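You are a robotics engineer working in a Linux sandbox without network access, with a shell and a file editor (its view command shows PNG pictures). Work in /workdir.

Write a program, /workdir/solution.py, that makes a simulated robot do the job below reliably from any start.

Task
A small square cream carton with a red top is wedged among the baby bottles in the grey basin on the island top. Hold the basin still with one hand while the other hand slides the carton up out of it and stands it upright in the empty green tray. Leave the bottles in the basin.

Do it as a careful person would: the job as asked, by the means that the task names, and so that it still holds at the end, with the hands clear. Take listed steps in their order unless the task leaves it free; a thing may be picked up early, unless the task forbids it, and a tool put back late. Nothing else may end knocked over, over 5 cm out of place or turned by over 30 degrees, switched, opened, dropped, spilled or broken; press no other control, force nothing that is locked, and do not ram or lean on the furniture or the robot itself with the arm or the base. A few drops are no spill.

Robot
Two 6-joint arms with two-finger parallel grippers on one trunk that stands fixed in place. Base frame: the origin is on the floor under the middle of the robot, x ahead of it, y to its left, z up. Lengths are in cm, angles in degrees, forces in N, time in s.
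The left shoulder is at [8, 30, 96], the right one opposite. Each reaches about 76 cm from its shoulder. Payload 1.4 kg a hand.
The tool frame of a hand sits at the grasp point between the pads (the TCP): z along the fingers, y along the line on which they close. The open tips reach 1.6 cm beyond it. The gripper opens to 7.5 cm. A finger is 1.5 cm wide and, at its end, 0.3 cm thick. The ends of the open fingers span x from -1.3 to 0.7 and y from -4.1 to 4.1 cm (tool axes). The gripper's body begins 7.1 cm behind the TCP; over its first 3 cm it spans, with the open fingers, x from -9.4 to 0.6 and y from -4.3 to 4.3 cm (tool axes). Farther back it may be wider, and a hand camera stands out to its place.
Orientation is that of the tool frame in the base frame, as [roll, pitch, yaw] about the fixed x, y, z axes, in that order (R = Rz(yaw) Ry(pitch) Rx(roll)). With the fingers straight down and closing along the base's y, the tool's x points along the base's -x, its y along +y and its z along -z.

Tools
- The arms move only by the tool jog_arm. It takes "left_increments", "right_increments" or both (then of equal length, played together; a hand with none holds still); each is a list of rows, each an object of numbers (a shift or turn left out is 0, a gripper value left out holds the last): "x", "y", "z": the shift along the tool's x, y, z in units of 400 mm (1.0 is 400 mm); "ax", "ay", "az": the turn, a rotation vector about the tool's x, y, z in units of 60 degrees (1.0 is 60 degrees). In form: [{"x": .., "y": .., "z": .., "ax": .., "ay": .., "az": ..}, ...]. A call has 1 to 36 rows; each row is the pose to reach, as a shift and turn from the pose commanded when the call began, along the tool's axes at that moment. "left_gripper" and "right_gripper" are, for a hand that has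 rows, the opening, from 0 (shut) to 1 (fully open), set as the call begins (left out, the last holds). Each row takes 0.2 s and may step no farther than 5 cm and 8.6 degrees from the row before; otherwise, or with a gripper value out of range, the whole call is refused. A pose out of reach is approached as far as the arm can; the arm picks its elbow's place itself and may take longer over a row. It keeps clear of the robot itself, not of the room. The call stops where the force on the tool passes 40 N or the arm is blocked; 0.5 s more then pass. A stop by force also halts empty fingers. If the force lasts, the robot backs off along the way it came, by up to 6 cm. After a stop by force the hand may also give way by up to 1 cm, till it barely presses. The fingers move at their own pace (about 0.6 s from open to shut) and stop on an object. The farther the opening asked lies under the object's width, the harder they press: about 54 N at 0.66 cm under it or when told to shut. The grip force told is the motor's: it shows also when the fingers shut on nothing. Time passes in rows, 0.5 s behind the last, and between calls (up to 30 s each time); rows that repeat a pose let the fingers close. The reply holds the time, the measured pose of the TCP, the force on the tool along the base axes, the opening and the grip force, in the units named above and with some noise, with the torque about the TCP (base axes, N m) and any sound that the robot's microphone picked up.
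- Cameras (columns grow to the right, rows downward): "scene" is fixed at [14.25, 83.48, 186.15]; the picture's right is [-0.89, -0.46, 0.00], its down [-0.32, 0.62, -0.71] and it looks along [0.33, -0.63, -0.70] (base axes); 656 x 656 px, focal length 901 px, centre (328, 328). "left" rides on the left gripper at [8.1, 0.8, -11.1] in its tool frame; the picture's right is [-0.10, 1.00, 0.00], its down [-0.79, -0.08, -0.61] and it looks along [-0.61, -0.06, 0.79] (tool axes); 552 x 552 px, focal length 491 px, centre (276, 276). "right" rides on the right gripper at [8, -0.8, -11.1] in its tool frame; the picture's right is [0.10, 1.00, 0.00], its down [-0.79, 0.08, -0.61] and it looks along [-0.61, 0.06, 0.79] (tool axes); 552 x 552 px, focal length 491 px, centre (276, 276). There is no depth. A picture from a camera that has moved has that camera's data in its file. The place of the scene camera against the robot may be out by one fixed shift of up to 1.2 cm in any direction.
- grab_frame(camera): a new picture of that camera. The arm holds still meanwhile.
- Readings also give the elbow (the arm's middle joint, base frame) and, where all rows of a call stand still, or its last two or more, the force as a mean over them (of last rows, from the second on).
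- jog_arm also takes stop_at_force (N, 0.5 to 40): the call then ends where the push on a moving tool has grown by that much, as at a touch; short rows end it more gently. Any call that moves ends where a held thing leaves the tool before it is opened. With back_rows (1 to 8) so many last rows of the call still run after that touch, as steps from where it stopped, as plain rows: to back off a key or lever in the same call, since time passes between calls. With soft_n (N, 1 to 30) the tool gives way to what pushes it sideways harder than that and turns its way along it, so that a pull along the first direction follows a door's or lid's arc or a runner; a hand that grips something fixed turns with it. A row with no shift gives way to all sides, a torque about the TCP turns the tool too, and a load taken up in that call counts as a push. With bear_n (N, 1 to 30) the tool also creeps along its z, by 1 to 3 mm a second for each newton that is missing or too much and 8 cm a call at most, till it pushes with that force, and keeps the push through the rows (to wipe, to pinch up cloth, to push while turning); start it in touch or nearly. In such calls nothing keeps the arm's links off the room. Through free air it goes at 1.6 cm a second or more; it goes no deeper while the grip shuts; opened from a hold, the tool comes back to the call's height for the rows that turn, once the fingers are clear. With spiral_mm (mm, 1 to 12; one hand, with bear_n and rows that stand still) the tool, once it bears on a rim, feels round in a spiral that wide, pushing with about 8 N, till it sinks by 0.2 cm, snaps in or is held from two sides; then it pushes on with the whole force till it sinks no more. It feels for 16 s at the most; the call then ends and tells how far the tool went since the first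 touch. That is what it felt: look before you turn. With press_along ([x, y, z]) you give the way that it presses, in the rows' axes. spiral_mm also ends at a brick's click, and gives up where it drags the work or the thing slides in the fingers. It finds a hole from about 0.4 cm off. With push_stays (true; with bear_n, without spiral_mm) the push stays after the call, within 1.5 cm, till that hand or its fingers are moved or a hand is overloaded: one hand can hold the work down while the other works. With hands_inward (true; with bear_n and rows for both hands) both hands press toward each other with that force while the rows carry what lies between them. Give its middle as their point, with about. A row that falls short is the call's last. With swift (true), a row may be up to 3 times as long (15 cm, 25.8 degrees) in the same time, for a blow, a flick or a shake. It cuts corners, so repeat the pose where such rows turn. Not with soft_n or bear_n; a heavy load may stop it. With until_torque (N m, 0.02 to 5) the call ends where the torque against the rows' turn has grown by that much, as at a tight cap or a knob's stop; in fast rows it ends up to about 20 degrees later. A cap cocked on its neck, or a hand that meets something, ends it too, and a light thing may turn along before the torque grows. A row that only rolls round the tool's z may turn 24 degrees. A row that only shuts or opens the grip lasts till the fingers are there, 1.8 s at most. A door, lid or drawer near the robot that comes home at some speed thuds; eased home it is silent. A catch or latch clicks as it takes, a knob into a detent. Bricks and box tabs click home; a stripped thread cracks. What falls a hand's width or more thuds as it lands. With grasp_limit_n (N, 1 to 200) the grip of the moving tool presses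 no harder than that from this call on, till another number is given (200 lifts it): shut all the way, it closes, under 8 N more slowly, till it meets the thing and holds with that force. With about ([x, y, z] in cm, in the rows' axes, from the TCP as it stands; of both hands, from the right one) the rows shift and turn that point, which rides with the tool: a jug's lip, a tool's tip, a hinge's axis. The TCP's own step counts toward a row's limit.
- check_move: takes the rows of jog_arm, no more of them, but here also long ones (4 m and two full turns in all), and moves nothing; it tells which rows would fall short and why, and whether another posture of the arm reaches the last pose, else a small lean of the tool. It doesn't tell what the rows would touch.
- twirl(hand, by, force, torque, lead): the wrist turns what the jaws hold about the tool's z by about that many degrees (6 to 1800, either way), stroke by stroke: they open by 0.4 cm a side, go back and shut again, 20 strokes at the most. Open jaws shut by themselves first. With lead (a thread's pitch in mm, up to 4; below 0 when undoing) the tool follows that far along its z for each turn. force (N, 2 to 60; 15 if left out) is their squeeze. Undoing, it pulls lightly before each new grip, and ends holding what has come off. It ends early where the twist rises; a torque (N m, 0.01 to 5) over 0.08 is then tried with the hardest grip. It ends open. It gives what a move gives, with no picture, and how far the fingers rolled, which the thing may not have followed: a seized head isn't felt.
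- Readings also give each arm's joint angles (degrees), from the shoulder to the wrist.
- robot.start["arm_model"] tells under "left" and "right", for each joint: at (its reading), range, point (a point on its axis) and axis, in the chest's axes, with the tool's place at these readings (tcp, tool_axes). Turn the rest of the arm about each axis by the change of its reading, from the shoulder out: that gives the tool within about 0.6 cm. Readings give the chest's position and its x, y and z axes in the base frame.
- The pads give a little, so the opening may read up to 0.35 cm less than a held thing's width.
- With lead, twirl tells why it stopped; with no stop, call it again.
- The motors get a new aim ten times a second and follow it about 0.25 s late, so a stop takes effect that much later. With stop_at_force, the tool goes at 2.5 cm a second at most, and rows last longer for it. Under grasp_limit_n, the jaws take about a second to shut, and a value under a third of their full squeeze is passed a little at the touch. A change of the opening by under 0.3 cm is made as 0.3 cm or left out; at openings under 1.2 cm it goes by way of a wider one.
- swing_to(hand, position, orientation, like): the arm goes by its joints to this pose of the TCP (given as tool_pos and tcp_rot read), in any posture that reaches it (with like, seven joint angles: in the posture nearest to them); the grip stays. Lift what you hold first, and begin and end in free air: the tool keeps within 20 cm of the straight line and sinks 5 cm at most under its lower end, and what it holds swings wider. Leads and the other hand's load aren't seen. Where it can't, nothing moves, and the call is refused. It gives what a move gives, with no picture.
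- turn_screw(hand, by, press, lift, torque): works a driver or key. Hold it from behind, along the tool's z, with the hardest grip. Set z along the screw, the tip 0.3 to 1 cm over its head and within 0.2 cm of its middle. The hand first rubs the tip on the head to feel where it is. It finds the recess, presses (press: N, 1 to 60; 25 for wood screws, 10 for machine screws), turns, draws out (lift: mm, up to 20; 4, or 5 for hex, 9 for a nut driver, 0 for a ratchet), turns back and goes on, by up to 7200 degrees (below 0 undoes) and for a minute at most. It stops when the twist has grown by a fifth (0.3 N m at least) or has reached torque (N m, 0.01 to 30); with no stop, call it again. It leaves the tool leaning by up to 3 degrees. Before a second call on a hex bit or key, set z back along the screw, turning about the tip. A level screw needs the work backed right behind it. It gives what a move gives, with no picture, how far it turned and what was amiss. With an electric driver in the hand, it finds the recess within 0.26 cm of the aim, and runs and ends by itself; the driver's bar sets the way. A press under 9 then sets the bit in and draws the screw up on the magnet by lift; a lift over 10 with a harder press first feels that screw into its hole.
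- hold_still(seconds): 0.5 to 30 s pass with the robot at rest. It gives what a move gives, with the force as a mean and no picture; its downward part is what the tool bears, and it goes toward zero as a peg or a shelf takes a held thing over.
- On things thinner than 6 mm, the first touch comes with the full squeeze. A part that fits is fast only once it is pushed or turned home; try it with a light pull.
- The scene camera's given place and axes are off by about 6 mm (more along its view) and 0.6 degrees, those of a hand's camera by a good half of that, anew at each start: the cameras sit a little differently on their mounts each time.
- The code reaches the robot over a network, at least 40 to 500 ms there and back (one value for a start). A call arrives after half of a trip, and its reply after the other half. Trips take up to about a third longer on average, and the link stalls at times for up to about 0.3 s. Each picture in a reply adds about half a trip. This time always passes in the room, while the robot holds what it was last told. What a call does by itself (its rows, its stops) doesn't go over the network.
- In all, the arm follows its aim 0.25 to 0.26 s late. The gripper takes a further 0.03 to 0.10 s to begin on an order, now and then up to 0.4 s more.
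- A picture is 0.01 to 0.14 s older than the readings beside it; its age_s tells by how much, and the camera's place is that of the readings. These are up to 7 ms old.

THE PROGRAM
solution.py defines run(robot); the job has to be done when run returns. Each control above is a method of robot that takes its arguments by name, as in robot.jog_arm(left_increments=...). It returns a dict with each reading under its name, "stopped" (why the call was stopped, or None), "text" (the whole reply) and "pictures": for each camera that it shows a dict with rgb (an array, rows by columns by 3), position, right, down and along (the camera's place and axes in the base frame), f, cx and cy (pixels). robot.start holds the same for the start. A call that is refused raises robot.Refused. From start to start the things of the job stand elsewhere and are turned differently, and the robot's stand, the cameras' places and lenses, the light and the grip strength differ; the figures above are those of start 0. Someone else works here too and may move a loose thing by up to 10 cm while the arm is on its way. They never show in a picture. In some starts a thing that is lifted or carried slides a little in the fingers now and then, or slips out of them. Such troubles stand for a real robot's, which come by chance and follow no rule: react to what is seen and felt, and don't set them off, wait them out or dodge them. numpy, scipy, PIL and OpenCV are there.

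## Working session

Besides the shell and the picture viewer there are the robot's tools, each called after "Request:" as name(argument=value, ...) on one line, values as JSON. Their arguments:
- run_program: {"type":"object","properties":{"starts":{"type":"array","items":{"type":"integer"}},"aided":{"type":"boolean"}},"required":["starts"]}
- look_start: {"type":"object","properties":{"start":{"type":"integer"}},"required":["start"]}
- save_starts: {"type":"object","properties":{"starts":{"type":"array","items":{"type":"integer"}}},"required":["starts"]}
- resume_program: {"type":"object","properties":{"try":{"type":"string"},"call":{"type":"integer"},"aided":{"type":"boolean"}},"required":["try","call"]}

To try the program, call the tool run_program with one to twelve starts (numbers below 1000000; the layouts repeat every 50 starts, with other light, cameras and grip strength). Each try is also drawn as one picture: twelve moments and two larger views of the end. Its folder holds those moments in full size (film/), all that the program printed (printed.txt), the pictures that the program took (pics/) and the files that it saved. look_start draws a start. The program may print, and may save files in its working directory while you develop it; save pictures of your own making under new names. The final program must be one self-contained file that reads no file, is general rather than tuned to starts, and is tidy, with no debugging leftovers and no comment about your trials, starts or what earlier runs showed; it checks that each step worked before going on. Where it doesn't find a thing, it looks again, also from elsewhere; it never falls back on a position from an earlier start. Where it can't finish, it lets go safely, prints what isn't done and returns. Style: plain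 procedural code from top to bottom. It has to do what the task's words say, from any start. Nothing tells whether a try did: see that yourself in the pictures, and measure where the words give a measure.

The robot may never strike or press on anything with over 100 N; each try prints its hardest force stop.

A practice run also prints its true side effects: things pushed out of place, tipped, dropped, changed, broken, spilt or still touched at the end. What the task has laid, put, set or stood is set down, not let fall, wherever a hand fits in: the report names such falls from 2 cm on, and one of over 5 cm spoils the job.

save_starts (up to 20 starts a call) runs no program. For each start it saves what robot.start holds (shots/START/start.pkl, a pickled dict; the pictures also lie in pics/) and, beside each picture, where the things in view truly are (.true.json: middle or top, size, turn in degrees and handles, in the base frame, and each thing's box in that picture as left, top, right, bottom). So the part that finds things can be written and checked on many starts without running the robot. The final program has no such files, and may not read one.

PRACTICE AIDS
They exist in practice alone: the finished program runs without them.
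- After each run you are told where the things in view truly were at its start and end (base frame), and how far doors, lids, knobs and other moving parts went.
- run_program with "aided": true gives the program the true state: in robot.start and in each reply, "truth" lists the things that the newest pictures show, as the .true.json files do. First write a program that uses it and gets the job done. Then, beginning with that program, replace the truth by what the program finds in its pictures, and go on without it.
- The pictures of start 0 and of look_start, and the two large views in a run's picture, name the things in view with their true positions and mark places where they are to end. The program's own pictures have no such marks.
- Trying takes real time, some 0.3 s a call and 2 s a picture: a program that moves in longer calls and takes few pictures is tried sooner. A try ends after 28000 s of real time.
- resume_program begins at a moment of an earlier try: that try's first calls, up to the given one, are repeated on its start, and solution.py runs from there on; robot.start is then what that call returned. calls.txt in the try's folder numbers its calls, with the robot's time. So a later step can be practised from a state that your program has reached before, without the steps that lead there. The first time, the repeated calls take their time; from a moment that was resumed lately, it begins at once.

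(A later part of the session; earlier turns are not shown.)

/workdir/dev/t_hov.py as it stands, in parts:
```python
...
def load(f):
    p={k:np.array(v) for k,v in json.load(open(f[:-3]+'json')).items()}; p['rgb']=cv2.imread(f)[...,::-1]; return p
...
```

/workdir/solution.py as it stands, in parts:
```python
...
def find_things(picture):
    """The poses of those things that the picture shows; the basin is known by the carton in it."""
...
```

```bash
cd /workdir && cat src/b_plan.py
```

```text
# ---------------------------------------------------------------- planning

def tilt_of(tool):
    return np.degrees(np.arccos(-tool[2, 2]))


def finger_poses(carton, heading, tilt, ahead, depth):
    """Tool poses with the fingers' lowest corners so far beyond the carton's middle and so deep below its top."""
    corners = turn('z', heading) @ shift(np.stack([ahead, 0 * ahead, -depth], -1))
    return shift(carton[:3, 3] + CARTON_TOP * UP) @ corners @ turn('y', 180 - tilt) @ shift([-0.7, 0, -1.6])


def grips_by(way, side, carton):
    """The tool poses for one way of gripping the carton, with their tilts, their depths and how well they hold."""
    toward = heading_to(side, carton[:3, 3])
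    if way is BY_CAP:
        swivel, tilt, depth = combinations(np.arange(-70, 71, 2.5), np.arange(30, 86, 2.5), [0])
        ahead = np.interp(tilt, [30, 45, 60, 75], [-0.5, 0, 0.5, 1.3])
        merit = -0.04 * np.abs(tilt - 77.5)
    else:
        face, skew, tilt, ahead, depth = combinations([0, -90], [-4, 0, 4], np.arange(45, 83, 2.5),
                                                      [0.5, 1, 1.5, 2], [2, 2.5, 3, 3.5])
        swivel = (np.degrees(np.arctan2(carton[1, 0], carton[0, 0])) - toward) % 90 + face + skew
        merit = 0.9 * depth - 0.3 * np.abs(ahead - 1.5) - 0.08 * np.abs(skew)
    return finger_poses(carton, toward + swivel, tilt, ahead, depth), tilt, depth, merit - 0.005 * np.abs(swivel)


def above(tool, height):
    """The tool raised, and drawn back a little so that the arm needs no more reach for it."""
    return shift(np.asarray(height)[..., None] * (UP - 0.45 * tool[..., :3, 2] * [1, 1, 0])) @ tool


def plan_set_down(side, things, height, tilt):
    """The tool pose that stands the carton nearest to the tray's middle within easy reach, and its merit."""
    x, y, swivel = combinations(np.arange(-5, 5.1, 1), np.arange(-2, 2.1, 1), [0, -15, 15, -30, 30])
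    spots = np.stack([x, y, 0 * x + height], 1)
    poses = aimed(carried(things['tray'], spots), heading_to(side, things['tray'][:3, 3]) + swivel, tilt)
    joints, spare = inverse(side, poses)
    spare = np.minimum(spare, inverse(side, shift(4 * UP) @ poses)[1] + 1)
    room = clearance(arm_balls(side, joints, FULL_OPENING), things)
    merit = (-outside(spots, TRAY) - TRAY[1] - 0.02 * np.hypot(x, y) - 0.005 * np.abs(swivel)
             + 1.5 * np.minimum(spare - 2, 0) + 1.5 * np.minimum(room - 2.5, 0))
    return poses[merit.argmax()], merit.max()


def plan_pick(side, things, ways=(BY_BODY, BY_CAP), other=None):
    """The surest grip on the carton that has room around it and from which this arm also reaches the tray."""
    grips = []
    for way in ways:
        poses, tilt, depth, merit = grips_by(way, side, things['carton'])
        tilts = np.arange(tilt.min(), tilt.max() + 5, 5)
        reaches_tray = [plan_set_down(side, things, CARTON_TOP + 0.7 - depth.mean(), each)[1] for each in tilts]
        joints, spare = inverse(side, poses)
        centres, radii = arm_balls(side, joints, way['opening'] - 0.3)
        apart = np.min([distance(centres, things) for distance in SURROUNDINGS], 0) - radii
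        before = arm_balls(side, inverse(side, above(poses, depth + 3))[0], way['opening'])
        room = np.minimum((apart + 0.9 * (radii == 0)).min(1), clearance(before, things) + 0.5)
        lifted = inverse(side, shift(LIFT * UP) @ poses)[1]
        merit += (2 * np.minimum(room - 1.8, 0) - 10 * (apart.min(1) < 0.62) + 1.5 * np.minimum(spare - 1.5, 0)
                  + 0.15 * np.minimum(lifted - 2, 0) + 0.5 * np.interp(tilt, tilts, reaches_tray))
        best = np.argsort(-merit)[:100]
        if other is not None:
            merit[best] += np.interp(gap((centres[best], radii), other), [-10, 2, 4], [-25, -1, 0])
        i = best[merit[best].argmax()]
        grips.append(dict(way, pose=poses[i], depth=depth[i], merit=merit[i]))
    return max(grips, key=lambda grip: grip['merit'])


def picking_merit(side, things):
    """How well an arm does for the carton. One on the tray's side has no need to cross the other."""
    return plan_pick(side, things)['merit'] + 0.6 * side * np.sign((things['tray'] - things['carton'])[1, 3])


def carton_in_hand(grip, carton):
    """Points on the held carton's sides, in the tool's axes."""
    sides = [outline_points((CARTON_HALF, CARTON_HALF, 0.8), z, 1.2)[0]
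             for z in np.linspace(BASIN_FLOOR, CARTON_TOP, 7)]
    return carried(np.linalg.inv(grip['pose']) @ carton, np.concatenate(sides))


def plan_lift(side, things, grip, start):
    """Joint angles that raise the gripped carton from a tool pose, drawing it in where the arm's reach runs out."""
    load = carton_in_hand(grip, things['carton'])
    steps = np.stack(combinations(np.linspace(-1, 1, 5), np.linspace(-1, 1, 5), [-2, 0, 2]), 1)
    path, drift = [start], np.zeros(3)
    for height in np.arange(1, LIFT + 0.1):
        drifts = drift + steps * min(1, height / 3)
        poses = shift(drifts * [1, 1, 0] + height * UP) @ start @ turn('y', -drifts[:, 2])
        joints, spare = inverse(side, poses)
        carton = carried(poses, load), 0
        room = np.min([clearance(carton, things, (to_basin, to_tray)) - 0.7,
                       clearance(carton, things, (to_bottles,)) + max(0, 1.4 - 0.2 * height),
                       clearance(arm_balls(side, joints, grip['width']), things)], 0)
        higher = inverse(side, shift(min(3, LIFT - height) * UP) @ poses)[1]
        cost = (4 * np.minimum(spare - 1.5, 0) ** 2 + 0.3 * np.minimum(higher - 1.5, 0) ** 2
                + 3 * np.minimum(room - 1.8, 0) ** 2
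                + (drifts ** 2 + 3 * (drifts - drift) ** 2) @ [0.01, 0.01, 0.003])
        drift = drifts[cost.argmin()]
        path.append(poses[cost.argmin()])
    return inverse(side, np.array(path))[0]


def route(side, start, end, things, opening, load=None):
    """Joint angles from one posture to another, raising the arm on the way as far as the things below demand."""
    t = np.linspace(0, 1, 25)
    arch = np.sin(np.pi * t) ** 0.7
    routes = np.array([start + np.outer(t, end - start) + np.outer(arch, [0, -rise, 0, 0, 0, 0])
                       for rise in np.arange(0, 31, 1.5)])
    flat = routes.reshape(-1, 6)
    room = clearance(arm_balls(side, flat, opening), things, SURROUNDINGS + (to_carton,) * (load is None))
    if load is not None:
        room = np.minimum(room, clearance((carried(forward(side, flat), load), 0), things))
    room = room.reshape(len(routes), -1)
    wanted = np.minimum(4, np.minimum(room[0, 0] + 12 * t, room[0, -1] + 12 * (1 - t)) - 0.3)
    return routes[(np.minimum(room - wanted, 0).min(1) - 0.02 * np.arange(len(routes))).argmax()]


def plan_across(side, things, grip, start, end):
    return route(side, start, end, things, grip['width'], carton_in_hand(grip, things['carton']))


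def plan_placing(side, things, grip, start):
    """Joint angles for taking the gripped carton from a posture to the tray, and for lowering it there."""
    height = grip['pose'][2, 3] - things['carton'][2, 3] + TRAY_FLOOR - BASIN_FLOOR
    lower = plan_lift(side, things, grip, plan_set_down(side, things, height, tilt_of(grip['pose']))[0])[::-1]
    return plan_across(side, things, grip, start, lower[0]), lower


def backed_off(tool):
    return shift(3 * UP) @ tool @ shift(-4 * UP)


def plan_hold(side, things):
    """The pinch on the basin's rim that keeps clear of the bottles and of the other arm at its work."""
    points, normals = outline_points(np.subtract(RIM, LIP / 2), RIM_TOP - 0.25, 1.5)
    at, slant, sweep, flip = combinations(np.arange(len(points)), [5, 15, 25, 35, 45, 55],
                                          np.arange(-60, 61, 10), [90, -90])
    outward = np.degrees(np.arctan2(normals[at, 1], normals[at, 0]))
    pinches = (things['basin'] @ aimed(points[at], outward + 180, slant) @ turn('x', sweep) @ turn('z', flip)
               @ shift(np.multiply.outer(np.interp(slant, [5, 35], [0.8, 0.2]), UP)))
    joints, spare = inverse(side, pinches)
    spare = np.minimum(spare, inverse(side, backed_off(pinches))[1] + 0.5)
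    on_corner = np.abs(normals[at, :2]).min(1) > 0.01
    merit = 1.5 * np.minimum(spare - 2, 0) - 0.025 * slant - 0.0003 * sweep ** 2 - 0.4 * on_corner
    best = np.argsort(-merit)[:900]
    centres, radii = arm_balls(side, joints[best], BY_RIM['opening'])
    tips = np.linalg.norm(centres - pinches[best, None, :3, 3], axis=-1) < 4.2
    room = np.minimum(clearance((centres, radii), things, (to_bottles, to_carton, to_tray, to_island)),
                      clearance((centres, radii - 5 * tips), things, (to_basin,)) + 0.7)
    merit = merit[best] + 1.5 * np.minimum(room - 2.5, 0)
    best, merit = best[np.argsort(-merit)[:300]], -np.sort(-merit)[:300]
    grip = plan_pick(-side, things)
    lift = plan_lift(-side, things, grip, grip['pose'])
    across, lower = plan_placing(-side, things, grip, lift[-1])
    balls = arm_balls(side, joints[best], BY_RIM['width'])
    merit += np.minimum(gap(balls, arm_balls(-side, lift[::7], FULL_OPENING)) - 5, 0)
    merit += 0.2 * np.clip(gap(balls, arm_balls(-side, np.r_[across[::6], lower[::7]], FULL_OPENING)) - 6, -4, 0)
    return pinches[best[merit.argmax()]]


def plan_view(side, things, target, other, distance, aside=0):
    """A tool pose from which the hand's camera sees a point from about that distance, turned aside if asked."""
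    swivel, tilt, back, up = combinations(np.arange(-30, 31, 10), np.arange(25, 61, 5),
                                          np.arange(0, 27, 2), np.arange(6, 27, 2))
    poses = (shift(target) @ turn('z', heading_to(side, target) + swivel) @ shift(np.stack([-back, 0 * up, up], 1))
             @ turn('y', 180 - tilt))
    sight = carried(np.linalg.inv(poses), [target])[:, 0] - CAMERA
    off_axis = np.degrees(np.arctan2(-sight[:, 0], sight[:, 2]))
    joints, spare = inverse(side, poses)
    merit = (np.minimum(spare - 2, 0) - 0.15 * np.abs(np.linalg.norm(sight, axis=1) - distance)
             - 0.02 * (off_axis - 22) ** 2 - 0.03 * np.abs(tilt - 50) - 0.03 * np.abs(swivel - aside))
    best = np.argsort(-merit)[:500]
    balls = arm_balls(side, joints[best], FULL_OPENING)
    rays = target + np.linspace(0.15, 1, 20)[:, None] * (carried(poses[best], [CAMERA]) - target)
    merit = (merit[best] + np.minimum(clearance(balls, things) - 5, 0) + np.minimum(gap(balls, other) - 6, 0)
             + 0.4 * np.minimum(clearance((rays, 0), things, (to_bottles,)) - 2.5, 0))
    return poses[best[merit.argmax()]]
```

```bash
cd /workdir && export OMP_NUM_THREADS=1 && cat > /tmp/when.py <<'E'
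import sys, json, glob, numpy as np
from PIL import Image
sys.path.insert(0,'/workdir')
import solution as S
for d in sys.argv[1:]:
    print(d)
    for f in sorted(glob.glob(d+'/pics/*_scene.png')):
        j=json.load(open(f[:-4]+'.json'))
        p={k:(np.array(v) if isinstance(v,list) else v) for k,v in j.items()}
        p['rgb']=np.array(Image.open(f).convert('RGB'))
        try:
            t=S.find_things(p)
        except Exception as e:
            print(f, 'ERR', e, list(j)); continue
        print(f[-13:], {k:(np.round(v[:2,3],1).tolist(), round(float(np.degrees(np.arctan2(v[1,0],v[0,0]))))) for k,v in t.items()})
E
python /tmp/when.py runs/020_start44 runs/020_start48
```

```text
runs/020_start44
000_scene.png {'tray': ([43.5, -14.7], 142), 'carton': ([50.0, 8.2], 180), 'basin': ([57.8, 13.1], 179)}
004_scene.png {'tray': ([43.5, -14.7], 141), 'carton': ([50.0, 8.2], 180), 'basin': ([57.8, 13.1], 179)}
012_scene.png {'tray': ([43.5, -14.6], 142), 'carton': ([50.0, 8.2], 180), 'basin': ([57.8, 13.1], 180)}
018_scene.png {'tray': ([43.5, -14.6], 142), 'carton': ([50.0, 8.2], 180), 'basin': ([57.8, 13.0], 180)}
030_scene.png {'tray': ([43.5, -14.7], 142), 'carton': ([50.8, 9.7], 177), 'basin': ([58.9, 14.5], 177)}
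038_scene.png {'tray': ([43.5, -14.7], 142), 'carton': ([50.8, 9.7], 177), 'basin': ([58.9, 14.5], 177)}
044_scene.png {'tray': ([43.5, -14.6], 142), 'carton': ([50.8, 9.7], 177), 'basin': ([58.9, 14.4], 177)}
070_scene.png {'tray': ([43.5, -14.5], 142), 'basin': ([55.9, 14.9], 75), 'carton': ([54.0, 24.4], 84)}
077_scene.png {'tray': ([43.6, -14.6], 142), 'carton': ([44.1, -8.9], 38)}
087_scene.png {'tray': ([43.6, -14.6], 142), 'carton': ([44.5, -15.0], 38)}
runs/020_start48
000_scene.png {'tray': ([39.1, -20.5], 71), 'carton': ([49.1, 11.0], 180), 'basin': ([56.8, 16.1], -180)}
004_scene.png {'tray': ([39.1, -20.5], 71), 'carton': ([49.1, 11.0], 180), 'basin': ([56.8, 16.1], -180)}
012_scene.png {'tray': ([39.2, -20.5], 71), 'carton': ([49.1, 11.0], 180), 'basin': ([56.8, 16.1], -180)}
019_scene.png {'tray': ([39.1, -20.5], 71)}
058_scene.png {'tray': ([39.1, -20.5], 71), 'basin': ([54.2, 29.2], 91), 'carton': ([50.0, 37.2], 88)}
066_scene.png {'tray': ([39.2, -20.5], 71), 'carton': ([38.2, -9.4], -149), 'basin': ([43.0, -0.3], -152)}
075_scene.png {'tray': ([39.1, -20.5], 71), 'carton': ([41.7, -19.7], 33)}
```

```bash
cd /workdir && cat dev/build.sh; echo ----; cat dev/sum.py; echo ----; ls dev src; echo ----; cat dev/debug*.py 2>/dev/null | head -150
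```

```text
cd /workdir; cat src/a_model.py src/b_plan.py src/c_see.py src/d_move.py dev/debug.py src/e_job.py > solution.py; python -c "exec(open('solution.py').read())"; rm -f trace.txt
----
import sys,glob,re
for d in sorted(sum([glob.glob(f'runs/{p}_start*') for p in sys.argv[1:]],[]),key=lambda d:(d[:8],int(d.split('start')[1]))):
    try: L=open(d+'/trace.txt').read().split('\n')
    except Exception as e: print(d,e); continue
    o=[d[5:].replace('_start','/')]
    sh=[]; by=[]; um=[]
    for i,l in enumerate(L):
        if l.startswith('fit [') :
            b=re.search(r"'basin': ([\d.]+)",l); c=re.search(r"'carton': ([\d.]+)",l); sh.append((b and float(b[1]) or 0,c and float(c[1]) or 0))
        elif l.startswith('beyond'): by.append(float(re.findall(r'-?[\d.]+',l)[0]))
        elif l.startswith('unmoved carton'): um.append('-' if 'None' in l else '%.1f'%sum(float(x)**2 for x in re.findall(r'-?[\d.]+',l))**.5)
        elif l.startswith(('touch','down','FAILED','end','MOVED','hover')): o.append(re.sub(' +',' ',l)[:90])
        elif l.startswith('tray was'): o.append('tr'+l.split()[-1])
        elif 'limit_n=' in l: o.append('w'+re.search(r' w ([\d.]+)',l)[1])
        elif 'stopped' in l or 'out of reach' in l: o.append('STOP('+l.split()[0]+' '+re.search(r' at \[([^]]*)\]',l)[1].split()[-1]+' '+l[l.find(' w '):][:75]+')')
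    print(*o,'| shares',min([s[0] for s in sh],default=0),min([s[1] for s in sh],default=0),'beyond',max(by,default=0),'basin',*um)
----
dev:
base.py
build.sh
bundle.py
col.py
debug.py
e_job_v1.py
ed.py
exp1.py
final.py
fit.py
fits.pkl
force.py
grip_view.py
jo.py
kin.py
mkforce.py
mot.py
ov.py
search1.py
show.py
sol_v2.py
sum.py
t_body.py
t_fing.py
t_fing2.py
t_fing3.py
t_gap.py
t_hov.py
t_park.py
t_plan.py
t_plan2.py
t_scene.py
t_tray.py
v2
v3
z.py

src:
a_model.py
b_plan.py
c_see.py
d_move.py
e_job.py
----
import pickle
LOG=[]
np.set_printoptions(precision=2,suppress=True,linewidth=200)
OUT=open('trace.txt','w')
def say(*a):
    print(*a,file=OUT,flush=True)
def DEBUG(kind,*a):
    if kind=='jog':
        arm,path,before,options=a; r=arm['reading']; n=arm['name']; T=pose_of(arm); G=forward(arm['side'],path[-1])
        extra=[l for l in r['text'].split('\n') if not l.startswith(('left_','right_','time','chest')) and 'joints allow' not in l]
        d=path[-1]-np.vstack([before,path])[max(-5,-len(path)-1)]
        JOGS.append((n,path,before,joints_of(arm),arm['lag'],arm['offsets'],width_of(arm),r[n+'_grip_force'])); pickle.dump(JOGS,open('jogs.pkl','wb'))
        say(f"t{r['time']:.1f}",n[0],len(path),*[f'{k[-7:]}={v:.2f}' for k,v in options.items() if 'incr' not in k and k!='press_along'],'at',np.round(T[:3,3],1),'err',np.round(T[:3,3]-G[:3,3],1),
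            'lag',np.round(arm['lag'],1),'dq',np.round(d).astype(int),'Fz',r[n+'_wrist_force'][2],'w',r[n+'_width'],r[n+'_grip_force'],r['stopped'] or '',' '.join(extra)[:200])
    elif kind=='fit':
        pic,things,x,shares,scores=a
        say('fit',x,{str(k):round(float(v),2) for k,v in shares.items()},scores)
        im=pic['rgb'].copy()
        for name,_,P,_ in edges_of(pic,things):
            for u,v in project(pic,carried(things[name],P)):
                if np.isfinite(u) and abs(u)<2000 and abs(v)<2000: cv2.circle(im,(int(u),int(v)),1,(0,255,0),-1)
        LOG.append(1); cv2.imwrite(f'fit{len(LOG)}.png',im[::-1,::-1,::-1] if im.shape[0]<600 else im[...,::-1])
    elif kind=='truth':
        tag,r=a; o=[]
        for t in r.get('truth') or []:
            if t['name'] in('bottle basin','tablet tray','lid') and 'centre' in t: o+=[t['name'][:3],t['centre'],int(t['yaw']),t['tilt']]
        say('   truth',tag,*o)
    elif kind=='shot':
        cam,r=a
        if r.get('truth'): DEBUG('truth',cam,r)
        else: say('   shot',cam)
    elif kind=='hover':
        robot,arm,goal=a; th=arm['things']
        if carton_within(th,'basin',RIM):
            fit=fit_hand_view(picture_from(robot,arm['name']),arm['side'],read_pose(arm),arm['mount'],th)
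            if fit:
                T2=forward(arm['side'],inverse(arm['side'],read_pose(arm))[0]+fit[0]); T1=pose_of(arm)
                A=np.linalg.inv(T1)@th['carton']@shift(CARTON_TOP*UP); B=np.linalg.inv(T2)@fit[1]['carton']@shift(CARTON_TOP*UP)
                say('hover',T1[:3,:3]@(B-A)[:3,3],'lat',round(A[1,3],2),round(B[1,3],2),'rot',Rotation.from_matrix(T1[:3,:3]@B[:3,:3]@A[:3,:3].T@T1[:3,:3].T).as_rotvec(degrees=True))
            else: say('hover none')
    elif kind=='keep':
        KEPT.append(a); pickle.dump(KEPT,open('kept.pkl','wb'))
    else: say(kind,*a)
KEPT=[]
JOGS=[]
```

```bash
cd /workdir && cat src/a_model.py
```

```text
"""Holds the basin by its rim with one hand while the other lifts the cream carton out and stands it in the tray.

Lengths are in cm and angles in degrees. A pose is a 4 x 4 matrix; a place on the island is (x, y, yaw).
"""
import cv2
import numpy as np
from scipy.ndimage import gaussian_filter1d, maximum_filter1d
from scipy.spatial.distance import cdist
from scipy.spatial.transform import Rotation

# The arm's links and the ranges of its joints.
UPPER_ARM, FOREARM, WRIST, HAND, CRANK, ELBOW_BEND = 26.4, 25.22, 7.4, 16.64, 4.4, 13.77
JOINT_LOW = np.array([-148, -88, 2, -88, 2, -118])
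JOINT_HIGH = np.array([173, 118, 175, 88, 178, 118])
FULL_OPENING = 7.5
CAMERA = np.array([8.0, 0.0, -11.1])    # about where a hand's camera rides, in the tool's axes
FINGER = np.array([(0.7, 5.12, -3), (0.7, 4.43, -1.33), (0.54, 4.04, 1.6), (0.47, 3.77, 1.6), (-0.75, 3.75, 1.42),
                   (-3.79, 3.75, -3)])  # an open finger's outline, as that camera sees it

# The shapes of the things. Outlines are (half length, half width, corner radius); heights are above the floor.
ISLAND_TOP = 90.5
RIM, LIP, RIM_TOP, BASIN_FLOOR = (15.67, 13.09, 5.33), 1.05, 103.4, 91.3
TUB, TUB_TOP = (16.8, 14.3, 5.0), 95.5
TRAY, TRAY_TOP, TRAY_FLOOR = (10.0, 7.0, 1.0), 95.5, 90.9
CARTON_HALF, RED_TOP, CARTON_TOP = 2.85, (2.65, 2.69, 0.0), 103.46
CAP_RADIUS, CAP_BOTTOM, CAP_TOP = 1.35, 103.8, 104.94
# The basin's packing, in its own axes: the carton's slot, and the bottles and teats as (x, y, radius, top).
SLOT = (8.0, 4.5, 0.0)
BOTTLES = [(8.5, -4.0, 2.9, 105.5), (8.5, -4.0, 2.0, 108.7), (-1.2, -5.8, 2.9, 106.3), (-8.6, -5.2, 2.9, 108.0),
           (-8.6, -5.2, 1.2, 111.5), (-6.6, 5.6, 2.9, 102.3), (2.8, 0.3, 2.45, 94.3), (2.8, 0.3, 1.3, 96.8),
           (1.2, 6.2, 2.45, 94.3), (1.2, 6.2, 1.3, 96.8)]

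# The ways to grip: how far the fingers open, about how wide the held part is, and the squeeze in N.
BY_BODY = dict(opening=7.5, width=5.7, force=21)
BY_CAP = dict(opening=5.5, width=2.7, force=25)
BY_RIM = dict(opening=4.0, width=1.0, force=15)
LIFT, HOVER = 14, 8                     # how high the carton is carried, and how high it waits over the tray
LOAD_SAG = np.array([0, -1.5, -1.2, -3.7, 0, 0])    # how far the carton's weight bends the soft joints
UP = np.array([0.0, 0.0, 1.0])


class Mishap(Exception):
    """A step didn't work: the hands have to let go and begin anew."""


# ---------------------------------------------------------------- poses and kinematics

def pose(position, axes):
    position, axes = np.asarray(position, float), np.asarray(axes, float)
    result = np.zeros(np.broadcast_shapes(position.shape[:-1], axes.shape[:-2]) + (4, 4))
    result[..., :3, :3], result[..., :3, 3], result[..., 3, 3] = axes, position, 1
    return result


def shift(vector):
    return pose(vector, np.eye(3))


def turn(axis, angles):
    vectors = np.multiply.outer(np.asarray(angles, float), np.eye(3)['xyz'.index(axis)])
    return pose(np.zeros(3), Rotation.from_rotvec(vectors, degrees=True).as_matrix())


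def placed(place):
    return shift([place[0], place[1], 0]) @ turn('z', place[2])


def carried(poses, points):
    return np.asarray(points) @ np.swapaxes(poses[..., :3, :3], -1, -2) + poses[..., None, :3, 3]


def combinations(*values):
    return [column.ravel() for column in np.meshgrid(*values, indexing='ij')]


def aimed(position, heading, tilt):
    """The tool pose that closes level and points along a heading, tilted up from straight down."""
    return shift(position) @ turn('z', heading) @ turn('y', 180 - np.asarray(tilt))


def heading_to(side, point):
    return np.degrees(np.arctan2(point[1] - 30 * side, point[0] - 6))


def chain(side, joints):
    """The tool's pose, and the shoulder, elbow and two wrist joints, at these joint angles (side 1 is left)."""
    q = np.moveaxis(np.asarray(joints, float), -1, 0)
    shoulder = shift([6, 30 * side, 96]) @ turn('z', -side * q[0]) @ shift([2, 0, 0])
    elbow = shoulder @ turn('y', q[1]) @ shift(UPPER_ARM * UP)
    wrist = elbow @ turn('y', q[2] - ELBOW_BEND) @ shift(FOREARM * UP)
    knuckle = wrist @ turn('y', q[3] + ELBOW_BEND) @ shift(WRIST * UP)
    tool = knuckle @ turn('x', side * (90 - q[4])) @ turn('z', -side * q[5]) @ shift([CRANK, 0, HAND])
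    return tool, np.stack([part[..., :3, 3] for part in (shoulder, elbow, wrist, knuckle)], -2)


def forward(side, joints):
    return chain(side, joints)[0]


def inverse(side, tool):
    """The joint angles for a tool pose, and the room that is left to the arm's limits (below 0: out of reach)."""
    x, z = tool[..., :3, 0], tool[..., :3, 2]
    knuckle = tool[..., :3, 3] - HAND * z - CRANK * x - [6, 30 * side, 96]
    heading = np.arctan2(knuckle[..., 1], knuckle[..., 0])
    ahead = np.stack([np.cos(heading), np.sin(heading), 0 * heading], -1)
    pitch = np.arctan2((z * ahead).sum(-1), z[..., 2]) % (2 * np.pi)
    yaw = np.arcsin(np.clip((z * np.cross(UP, ahead)).sum(-1), -1, 1))
    out = np.hypot(knuckle[..., 0], knuckle[..., 1]) - 2 - WRIST * np.sin(pitch)
    up = knuckle[..., 2] - WRIST * np.cos(pitch)
    span = np.hypot(out, up)
    fold = np.arccos(np.clip((span ** 2 - UPPER_ARM ** 2 - FOREARM ** 2) / (2 * UPPER_ARM * FOREARM), -1, 1))
    shoulder = np.arctan2(out, up) - np.arctan2(FOREARM * np.sin(fold), UPPER_ARM + FOREARM * np.cos(fold))
    elbow = fold + np.radians(ELBOW_BEND)
    unrolled = ahead * np.cos(pitch)[..., None] - UP * np.sin(pitch)[..., None]
    roll = np.arctan2((x * np.cross(z, unrolled)).sum(-1), (x * unrolled).sum(-1))
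    joints = np.degrees(np.stack([-side * heading, shoulder, elbow, pitch - shoulder - elbow,
                                  np.pi / 2 + side * yaw, -side * roll], -1))
    to_stops = np.minimum(joints - JOINT_LOW, JOINT_HIGH - joints).min(-1) / 4
    return joints, np.minimum(UPPER_ARM + FOREARM - span, to_stops)


# ---------------------------------------------------------------- clearances

def gripper_balls(opening):
    """The gripper as balls (x, y, z, radius) in the tool's axes: fingers, rail, housing and camera."""
    balls = []
    for z, back, thickness in [(1.6, -0.7, 0.3), (0.2, -1.8, 0.55), (-1.2, -3, 0.85), (-3, -4.7, 1.8),
                               (-4.8, -7, 2.8), (-7, -10, 2.8)]:
        balls += [(x, sign * y, z, 0) for x in np.linspace(back, 0.7, int((0.7 - back) / 2.5) + 2)
                  for y in (opening / 2, opening / 2 + thickness) for sign in (-1, 1)]
    balls += [(0.7, sign * opening / 2, z, 0) for z in (-2.1, -3.9, -5.5, -6.2, -7.9, -8.7) for sign in (-1, 1)]
    balls += [(x, y, z, 0) for x in (0.6, -4.7, -10) for y in np.linspace(-4.5, 4.5, 5) for z in (-7.1, -9.5)]
    balls += [(-4.4, 0, z, 3) for z in (-11, -14)] + [(x, 0, -12.5, 0.6) for x in np.arange(-0.5, 8, 1.5)]
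    return np.array(balls + [(8.8, 0, -12.05, 1.7)])


def arm_balls(side, joints, opening):
    """The centres (base frame) and the radii of balls that cover the gripper and the arm's links."""
    tool, links = chain(side, joints)
    gripper = gripper_balls(opening)
    parts = [links[..., i, :] * (1 - t) + links[..., i + 1, :] * t
             for i, count in enumerate((4, 5, 2)) for t in np.arange(1, count + 1) / count]
    return (np.concatenate([carried(tool, gripper[:, :3]), np.stack(parts, -2)], -2),
            np.r_[gripper[:, 3], np.full(len(parts), 3.8)])


def corner_distance(a, b):
    return np.hypot(np.maximum(a, 0), np.maximum(b, 0)) + np.minimum(np.maximum(a, b), 0)


def outside(points, outline):
    """How far points lie outside a rounded rectangle, seen from above."""
    length, width, radius = outline
    return corner_distance(np.abs(points[..., 0]) - length + radius, np.abs(points[..., 1]) - width + radius) - radius


def carton_within(things, name, outline):
    return name in things and outside((np.linalg.inv(things[name]) @ things['carton'])[:3, 3], outline) < -2


def to_basin(points, things):
    local = carried(np.linalg.inv(things['basin']), points)
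    out, z = outside(local, RIM), local[..., 2]
    lip = corner_distance(np.abs(out + LIP / 2) - LIP / 2, np.abs(z - RIM_TOP + 0.25) - 0.25)
    wall = corner_distance(np.abs(out + 0.9 + 0.13 * (RIM_TOP - z)) - 0.15, z - RIM_TOP)
    return np.minimum(np.minimum(lip, wall), corner_distance(np.abs(outside(local, TUB) + 1) - 1, z - TUB_TOP))


def to_bottles(points, things):
    local = carried(np.linalg.inv(things['basin']), points)
    return np.min([corner_distance(np.hypot(local[..., 0] - x, local[..., 1] - y) - radius, local[..., 2] - top)
                   for x, y, radius, top in BOTTLES], 0)


def to_tray(points, things):
    local = carried(np.linalg.inv(things['tray']), points)
    return corner_distance(np.abs(outside(local, TRAY)) - 0.3, local[..., 2] - TRAY_TOP)


def to_carton(points, things):
    local = carried(np.linalg.inv(things['carton']), points)
    return corner_distance(outside(local, (CARTON_HALF, CARTON_HALF, 0)), local[..., 2] - CAP_TOP)


def to_island(points, things):
    return points[..., 2] - ISLAND_TOP


SURROUNDINGS = (to_basin, to_bottles, to_tray, to_island)


def clearance(balls, things, obstacles=SURROUNDINGS):
    centres, radii = balls
    return (np.min([distance(centres, things) for distance in obstacles], 0) - radii).min(-1)


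def gap(balls, other):
    """For each posture of one arm, its least distance to all given postures of the other."""
    centres, radii = other[0].reshape(-1, 3), np.broadcast_to(other[1], other[0].shape[:-1]).ravel()
    return np.array([(cdist(one, centres) - balls[1][:, None] - radii).min() for one in balls[0]])


def outline_points(outline, z, step):
    """Points along a rounded rectangle, and its outward normals there."""
    length, width, radius = outline
    points, normals = [], []
    for quarter in range(4):
        u, v = (length - radius, width - radius)[::1 if quarter % 2 == 0 else -1]
        straight, curved = max(1, int(2 * v / step)), int(radius * np.pi / 2 / step)
        along = np.r_[v * ((2 * np.arange(straight) + 1) / straight - 1), np.full(curved, v)]
        angle = np.r_[np.zeros(straight), (np.arange(curved) + 0.5) / max(curved, 1) * np.pi / 2]
        normal = np.stack([np.cos(angle), np.sin(angle), 0 * angle], 1)
        point = np.stack([0 * along + u, along, 0 * along + z], 1) + radius * normal
        points.append(carried(turn('z', 90 * quarter), point))
        normals.append(carried(turn('z', 90 * quarter), normal))
    return np.concatenate(points), np.concatenate(normals)
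```

```bash
cd /workdir && cp solution.py dev/final_v3.py && sh dev/build.sh && wc -l solution.py && grep -l . runs/01[568]*/trace.txt | wc -l && cat > dev/basin.py <<'E'
import sys,glob,re,numpy as np
for d in sorted(sum([glob.glob(f'runs/{p}_start*') for p in sys.argv[1:]],[]),key=lambda d:(d[:8],int(d.split('start')[1]))):
    try: L=open(d+'/trace.txt').read().split('\n')
    except Exception as e: continue
    B=[]
    for l in L:
        m=re.search(r'truth (\w+).*?bot \[([^]]*)\] (-?\d+)',l)
        if m: B.append((m[1],np.array(eval('['+m[2]+']')),int(m[3])))
    if B:
        hold=[l for l in L if 'limit_n=15' in l]
        print(d[5:],B[0][1][:2],B[0][2],'moved',' '.join('%.1f'%np.linalg.norm((b[1]-B[0][1])[:2]) for b in B[1:]),'|',[ (h.split()[1],re.search(r' w ([\d.]+)',h)[1]) for h in hold])
E
python dev/basin.py 015 016 018
```

```text
1092 solution.py
25
015_start0 [72.5 24.5] 180 moved 0.0 0.0 0.0 0.0 0.0 0.0 0.0 0.0 0.0 | [('r', '1.39')]
015_start6 [62.7 18.6] -135 moved 0.0 0.0 0.0 0.0 0.0 0.3 0.3 0.3 0.3 0.3 0.3 | [('l', '1.02')]
015_start7 [57.5 10.1] 180 moved 0.0 0.0 0.0 0.0 0.0 0.6 0.6 0.7 0.7 0.7 | [('r', '1.56')]
015_start8 [57.9 18.3] -135 moved 0.0 0.0 0.0 0.0 0.0 0.3 0.3 0.3 0.3 | [('l', '1.04')]
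015_start13 [57.5 12.5] 180 moved 0.0 0.0 0.0 0.0 0.0 0.3 0.4 0.4 0.4 | [('l', '0.99')]
015_start14 [72.5 18.9] 180 moved 0.0 0.0 0.0 0.0 0.0 0.3 0.3 0.3 0.3 | [('r', '0.79')]
015_start24 [52.6  7.5] -135 moved 0.0 0.0 0.0 0.0 0.0 0.3 0.3 0.3 0.3 0.3 0.3 0.3 0.4 0.4 0.4 0.4 | [('l', '1.06'), ('l', '0.98')]
015_start25 [52.8 14.4] -135 moved 0.0 0.0 0.0 0.0 0.0 0.3 0.3 0.3 0.3 | [('l', '1.01')]
016_start6 [62.7 18.6] -135 moved 0.0 0.0 0.0 0.0 0.0 0.2 0.2 0.2 0.2 0.1 | [('l', '1.08')]
016_start7 [57.5 10.1] 180 moved 0.0 0.0 0.0 0.0 0.0 0.4 0.4 0.4 0.4 0.4 | [('r', '1.72')]
016_start9 [56.1 16.5] -135 moved 0.0 0.0 0.0 0.0 0.0 0.4 0.4 0.4 0.4 0.4 | [('l', '1.05')]
016_start19 [57.5 -5.4] 0 moved 0.0 0.0 0.0 0.0 0.0 0.0 0.0 0.1 0.1 0.1 0.1 | [('r', '1.08')]
016_start24 [52.6  7.5] -135 moved 0.0 0.0 0.0 0.0 0.0 0.2 0.2 0.3 0.3 0.3 | [('l', '0.95')]
016_start29 [54.7 22.2] -135 moved 0.0 0.0 0.0 0.0 0.0 0.1 0.1 0.1 0.1 0.1 | [('l', '1.08')]
016_start34 [57.5 10. ] 180 moved 0.0 0.0 0.0 0.0 0.0 0.1 0.1 0.1 0.1 0.1 | [('l', '1.01')]
018_start51 [ 47.8 -12. ] 0 moved 0.0 0.0 0.0 0.0 0.0 0.0 0.0 0.0 0.0 0.2 0.8 0.9 0.9 0.9 0.9 | [('r', '2.21')]
018_start52 [55.5 11.7] -135 moved 0.0 0.0 0.0 0.0 0.0 0.0 0.0 0.0 0.3 0.3 0.3 0.3 0.3 0.3 0.3 | [('l', '0.96')]
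018_start100 [72.5 24.5] 180 moved 0.0 0.0 0.0 0.0 0.0 0.0 0.0 0.1 0.1 | [('r', '1.32')]
018_start105 [47.6 -5.4] -45 moved 0.0 0.0 0.0 0.0 0.0 0.1 0.1 0.1 0.1 | [('r', '1.07')]
018_start112 [ 57.5 -12.2] 0 moved 0.0 0.0 0.0 0.0 0.0 0.1 0.1 0.2 0.2 | [('r', '1.03')]
018_start123 [ 57.5 -12.1] 0 moved 0.0 0.0 0.0 0.0 0.0 0.1 0.1 0.1 0.1 | [('r', '1.08')]
018_start131 [ 53.1 -17. ] 0 moved 0.0 0.0 0.0 0.0 0.0 0.2 0.2 0.2 0.2 | [('r', '1.07')]
018_start133 [72.5 18.1] 180 moved 0.0 0.0 0.0 0.0 0.0 0.1 0.1 0.1 0.1 | [('r', '1.61')]
018_start135 [57.5 -4.7] 0 moved 0.0 0.0 0.0 0.0 0.0 0.0 0.0 0.0 0.0 | [('r', '1.22')]
018_start138 [ 57.5 -10.9] 0 moved 0.0 0.0 0.0 0.0 0.0 0.1 0.1 0.2 0.2 0.2 | [('r', '1.05')]
```

Request:
run_program(starts=[44,48], aided=true)

```text
start 44: the program ran to its end; ended at 103 s after 43 calls; force stops 0; side effects: none; picture: runs/021_start44/film.png
truly, at the start (base frame, cm): bottle basin middle [57.5, 11.5, 97.1], turned 180.0 degrees; light cream carton middle [49.5, 7.0, 97.9], turned 90.0 degrees; tablet tray top [43.3, -15.4, 90.9], turned 143.0 degrees; baby bottle middle [49.0, 15.5, 100.0], turned -150.0 degrees; lid middle [49.5, 7.0, 104.4], turned 90.0 degrees; baby bottle middle [58.7, 17.3, 98.8], turned 150.0 degrees; bottle teat ring middle [54.7, 11.2, 94.0], turned 90.0 degrees; collapsible tub middle [57.5, 11.5, 93.0], turned 180.0 degrees; bottle cover middle [60.7, 11.1, 93.6], turned 90.0 degrees; bottle teat ring middle [56.3, 5.3, 94.0], turned 90.0 degrees; bottle teat ring middle [66.1, 16.7, 108.8], turned 90.0 degrees; baby bottle middle [66.1, 16.7, 99.4], turned 90.0 degrees; tablet tray middle [43.3, -15.4, 93.0], turned 143.0 degrees; baby bottle middle [64.1, 5.9, 96.8], turned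 -90.0 degrees
truly, at the end (base frame, cm): bottle basin middle [57.5, 13.1, 97.1], turned -178.0 degrees; light cream carton middle [44.5, -16.0, 97.5], turned 40.0 degrees; lid middle [44.5, -16.0, 104.0], turned 40.0 degrees; baby bottle middle [48.9, 16.6, 100.0], turned -149.0 degrees; tablet tray middle [43.3, -15.4, 93.0], turned 142.0 degrees
The carton stands upright in the tray.

start 48: the program ran to its end; ended at 273 s after 109 calls; force stops 0; side effects: none; picture: runs/021_start48/film.png
truly, at the start (base frame, cm): bottle basin middle [57.5, 11.6, 97.1], turned 180.0 degrees; light cream carton middle [49.5, 7.1, 97.9], turned 90.0 degrees; tablet tray top [39.9, -23.0, 90.9], turned 72.0 degrees; baby bottle middle [49.0, 15.6, 100.0], turned -150.0 degrees; lid middle [49.5, 7.1, 104.4], turned 90.0 degrees; tablet tray middle [39.9, -23.0, 93.0], turned 72.0 degrees; baby bottle middle [58.7, 17.4, 98.8], turned 150.0 degrees; bottle teat ring middle [54.7, 11.3, 94.0], turned 90.0 degrees; collapsible tub middle [57.5, 11.6, 93.0], turned 180.0 degrees; bottle cover middle [60.7, 11.2, 93.6], turned 90.0 degrees; bottle teat ring middle [66.1, 16.8, 108.8], turned 90.0 degrees; baby bottle middle [66.1, 16.8, 99.4], turned 90.0 degrees; baby bottle middle [64.1, 6.0, 96.8], turned -90.0 degrees
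truly, at the end (base frame, cm): bottle basin middle [57.9, 6.5, 97.1], turned 172.0 degrees; light cream carton middle [39.1, -22.7, 97.5], turned 13.0 degrees; tablet tray top [39.9, -23.0, 90.9], turned 71.0 degrees; lid middle [39.1, -22.7, 104.0], turned 13.0 degrees; tablet tray middle [39.9, -23.0, 93.0], turned 71.0 degrees; baby bottle middle [50.0, 11.3, 100.0], turned -157.0 degrees
A step failed: the basin's rim wasn't caught
A step failed: the basin's rim wasn't caught
A step failed: the basin's rim wasn't caught
The carton stands upright in the tray.
```

```bash
cd /workdir && python dev/basin.py 021 && grep -v '^tray was\|^unmoved\|^beyond' runs/021_start44/trace.txt | cut -c1-260 | sed -n 1,45p
```

```text
021_start44 [57.5 11.5] 180 moved 0.0 0.0 0.0 0.0 0.0 1.5 1.5 1.6 1.6 | [('r', '2.28')]
021_start48 [57.5 11.6] 180 moved 0.0 0.0 0.0 0.0 0.0 1.4 1.4 1.4 1.4 1.4 1.4 3.6 3.6 3.6 3.6 3.6 3.6 5.4 5.4 5.4 5.4 5.4 5.4 5.2 5.2 5.2 5.1 | [('r', '3.62'), ('r', '0.0'), ('r', '0.0'), ('l', '1.07')]
mount [ 0.38  0.12  0.1   0.02  0.02 -0.07] {np.str_('fingers'): np.float64(1.0)}
mount [ 0.24  0.16 -0.24  0.06 -0.1  -0.07] {np.str_('fingers'): np.float64(0.9886363636363636)}
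t3.3 l 13 at [ 21.4  42.6 114. ] err [ 0.1 -0.2 -0. ] lag [-0.3  0.2 -0.1 -0.1  0.6  0.4] dq [-10 -12   5  -6   0   0] Fz 2.3 w 7.5 0.1  
t6.5 r 12 at [ 21.3 -42.6 114. ] err [ 0.   0.2 -0. ] lag [-0.2 -0.1  0.3 -0.5  0.3  0.1] dq [ -1 -12   4  -7   0  10] Fz 1.8 w 7.5 0.0  
   truth scene bot [57.5, 11.5, 97.1] 180 0 tab [43.3, -15.4, 93.0] 143 0
tray [ 43.54 -14.66 141.49] 0.74 0.99
fit standing {'carton': 0.99} [75, 74, 74, 0, 0, 0]
fit  {'basin': 0.54, 'carton': 1.0} [139, 78, 70, 104, 11, 6, 17, 8, 14, 26, 7, 9]
t14.2 l 19 gripper=1.00 at [ 42.    9.4 110.7] err [-0.   0.4 -0.2] lag [ 0.1  0.4 -0.7 -0.2  0.4  0.2] dq [12  7 -4 -2  4  3] Fz -3.5 w 7.5 0.0  
   truth left bot [57.5, 11.5, 97.1] 180 0 lid [49.5, 7.0, 104.4] 90 0 tab [43.3, -15.4, 93.0] 143 0
fit [-0.63  0.3   0.77  2.85 -0.24 -0.92  1.51  1.39  0.48  0.17 -0.56 -0.33] {'basin': 0.77, 'carton': 0.88} [137, 137, 137, 29, 31, 31]
t18.3 l 11 gripper=1.00 at [ 32.5  -3.7 101.6] err [ 0.3 -0.3  0.7] lag [-0.2  0.4  0.3  0.  -0.7 -0.6] dq [ 4  8  5 -5 -5 -5] Fz 4.0 w 7.5 0.0  
   truth left bot [57.5, 11.5, 97.1] 180 0 tab [43.3, -15.4, 93.0] 143 0 lid [49.5, 7.0, 104.4] 90 0
tray [ 42.83 -16.28 141.19] 0.16 1.03
t24.1 l 23 gripper=1.00 at [ 21.5  43.  114. ] err [ 0.1  0.2 -0. ] lag [-0.   0.5 -0.2  0.9 -0.3  0.4] dq [-15   6   1   6   0   0] Fz 1.9 w 7.5 0.0  
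   truth scene bot [57.5, 11.5, 97.1] 180 0 tab [43.3, -15.4, 93.0] 143 0
fit  {'basin': 0.54, 'carton': 1.0} [139, 79, 104, 74, 31, 22, 34, 23]
t29.9 r 20 gripper=1.00 at [ 40.9  -0.1 111. ] err [-0.  -0.4  0.1] lag [-0.1  0.5 -0.3 -0.5 -0.2 -0.3] dq [10  6 -3 -4  0  0] Fz -0.3 w 7.5 0.1  
   truth right bot [57.5, 11.5, 97.1] 180 0 lid [49.5, 7.0, 104.4] 90 0 tab [43.3, -15.4, 93.0] 143 0
fit [-0.1   0.28  0.34  1.51  1.86 -3.03  1.08  1.37  1.1   0.25  0.3  -1.16] {'basin': 0.7, 'carton': 0.79} [139, 138, 138, 28, 28, 29]
t36.2 r 16 gripper=0.53 at [ 54.1  -3.6 108.3] err [0.1 0.1 0.1] lag [-0.2  0.7 -0.6  0.4 -0.4  0.3] dq [-5  9 -7  2 -8  8] Fz -3.8 w 4.0 0.1  
   truth scene bot [57.5, 11.5, 97.1] 180 0 lid [49.5, 7.0, 104.4] 90 0 tab [43.3, -15.4, 93.0] 143 0
fit  {'basin': 0.53, 'carton': 0.99} [135, 95, 100, 66, 14, 11, 7, 3]
t39.1 r 7 at [ 55.6  -1.3 104.3] err [ 0.3 -0.7  1.2] lag [ 0.6  1.3  0.6 -0.4  0.2  0.3] dq [ 2  2  3 -5  1  2] Fz 2.2 w 4.0 0.0  
t40.2 r 2 at [ 55.5  -0.9 102.9] err [ 0.2 -0.2 -0.2] lag [1.  1.2 0.1 0.2 0.2 0. ] dq [ 1  1  1 -1  1  0] Fz 3.2 w 4.01 0.6  
t41.3 r 2 at [ 55.3  -0.7 102.4] err [ 0.  -0.1 -0.6] lag [ 0.9  0.9 -0.1  0.  -0.4 -0. ] dq [0 0 0 1 0 0] Fz -0.7 w 4.01 1.0  
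t42.5 r 2 at [ 55.2  -0.7 102.5] err [-0.1 -0.  -0.5] lag [ 0.8  0.5  0.  -0.8 -1.1  0.2] dq [ 0  0  0  0 -1  0] Fz -1.9 w 4.01 0.8  
t45.0 r 3 limit_n=15.00 gripper=0.00 at [ 55.3  -0.6 102.4] err [ 0.   0.  -0.1] lag [ 0.7  0.2  0.6 -1.1 -1.1  1. ] dq [0 0 0 0 0 0] Fz 1.9 w 2.28 12.2  
t48.9 l 15 gripper=1.00 at [ 37.3  13.2 112.4] err [-0.5  0.2 -0.6] lag [ 0.1  0.6 -0.6 -0.4 -0.2 -0.2] dq [13  7 -3 -2  0  0] Fz -3.7 w 7.5 0.2  
   truth left bot [57.5, 13.0, 97.1] -178 0 lid [49.6, 8.0, 104.4] 92 0 tab [43.3, -15.4, 93.0] 143 0
fit [ 0.25  0.42  1.05  2.69 -0.47 -1.06  0.37 -0.69  0.15  0.08  0.34 -0.08] {'basin': 0.81, 'carton': 0.86} [122, 122, 122]
grip 2.5 57 1.8
t53.2 l 11 gripper=1.00 at [ 45.2   7.5 108.6] err [ 0.  -0.1  0.2] lag [ 0.2  0.7 -0.4 -0.3  0.5  0.2] dq [ 2 12  0 -4  7  5] Fz -3.2 w 7.5 0.0  
t55.3 l 7 at [ 46.2   7.3 106.1] err [ 0.  -0.4  0.4] lag [-0.3  0.5  0.4 -0.5 -0.1 -0.1] dq [ 0  1  3 -3  0  0] Fz 1.9 w 7.5 0.0  
t56.5 l 2 at [ 46.3   7.6 105.6] err [ 0.1  0.  -0.1] lag [-0.3  0.4  0.3 -0.2 -0.3 -0.4] dq [-1  0  1  0 -1  0] Fz 1.0 w 7.5 0.1  
t58.8 l 8 at [ 47.5   7.7 102.5] err [0.  0.1 0.1] lag [-0.2  0.5  0.4 -0.3 -0.3 -0.4] dq [-1  1  2 -3 -1  0] Fz 1.9 w 7.5 0.0  
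touch 0.12
t61.1 l 3 limit_n=21.00 gripper=0.00 at [ 47.6   7.9 102.4] err [ 0.1  0.2 -0.1] lag [-0.   0.3  0.3 -0.3 -0.6  0.2] dq [0 0 0 0 0 0] Fz 1.9 w 5.3 19.6  
t63.2 l 6 at [ 47.8   7.4 103.6] err [ 0.2 -0.2  0.2] lag [ 0.2 -1.4 -1.2 -2.8  0.7 -0. ] dq [ 0  0 -1  1  1  0] Fz -6.3 w 5.3 19.4  
t65.4 l 7 at [ 47.5   7.4 108.5] err [-0.1 -0.2  0.1] lag [ 0.  -1.2 -1.5 -2.4  0.9 -0.2] dq [ 0  0 -6  6  0  0] Fz -5.8 w 5.3 19.4  
t67.5 l 7 at [ 47.5   7.6 113.4] err [-0.1  0.   0.5] lag [ 0.  -0.5 -1.6 -1.9  1.1 -0.1] dq [ 0  1 -7  5  0  0] Fz -7.0 w 5.3 19.2  
t69.7 l 7 at [ 47.5   7.7 116.4] err [-0.1  0.   0. ] lag [ 0.  -0.3 -1.8 -2.   1.2  0. ] dq [ 0  2 -7  5  0  0] Fz -8.4 w 5.3 19.3  
   truth scene bot [57.5, 13.0, 97.1] -178 0 lid [49.2, 7.9, 118.3] 91 0 tab [43.3, -15.4, 93.0] 143 0
t71.8 r 3 gripper=0.53 at [ 54.9  -0.1 102.5] err [-0.3  0.5  0.1] lag [ 0.2  0.2  0.6 -1.1 -0.8  0.6] dq [0 0 0 0 0 0] Fz -1.8 w 3.96 0.1  
t73.9 r 7 at [ 53.9  -2.8 106.6] err [ 0.2  0.4 -1.1] lag [-0.1 -0.6 -0.8  0.6 -0.6 -0.4] dq [-1 -1 -4  6 -1 -1] Fz -2.7 w 3.96 0.0  
```

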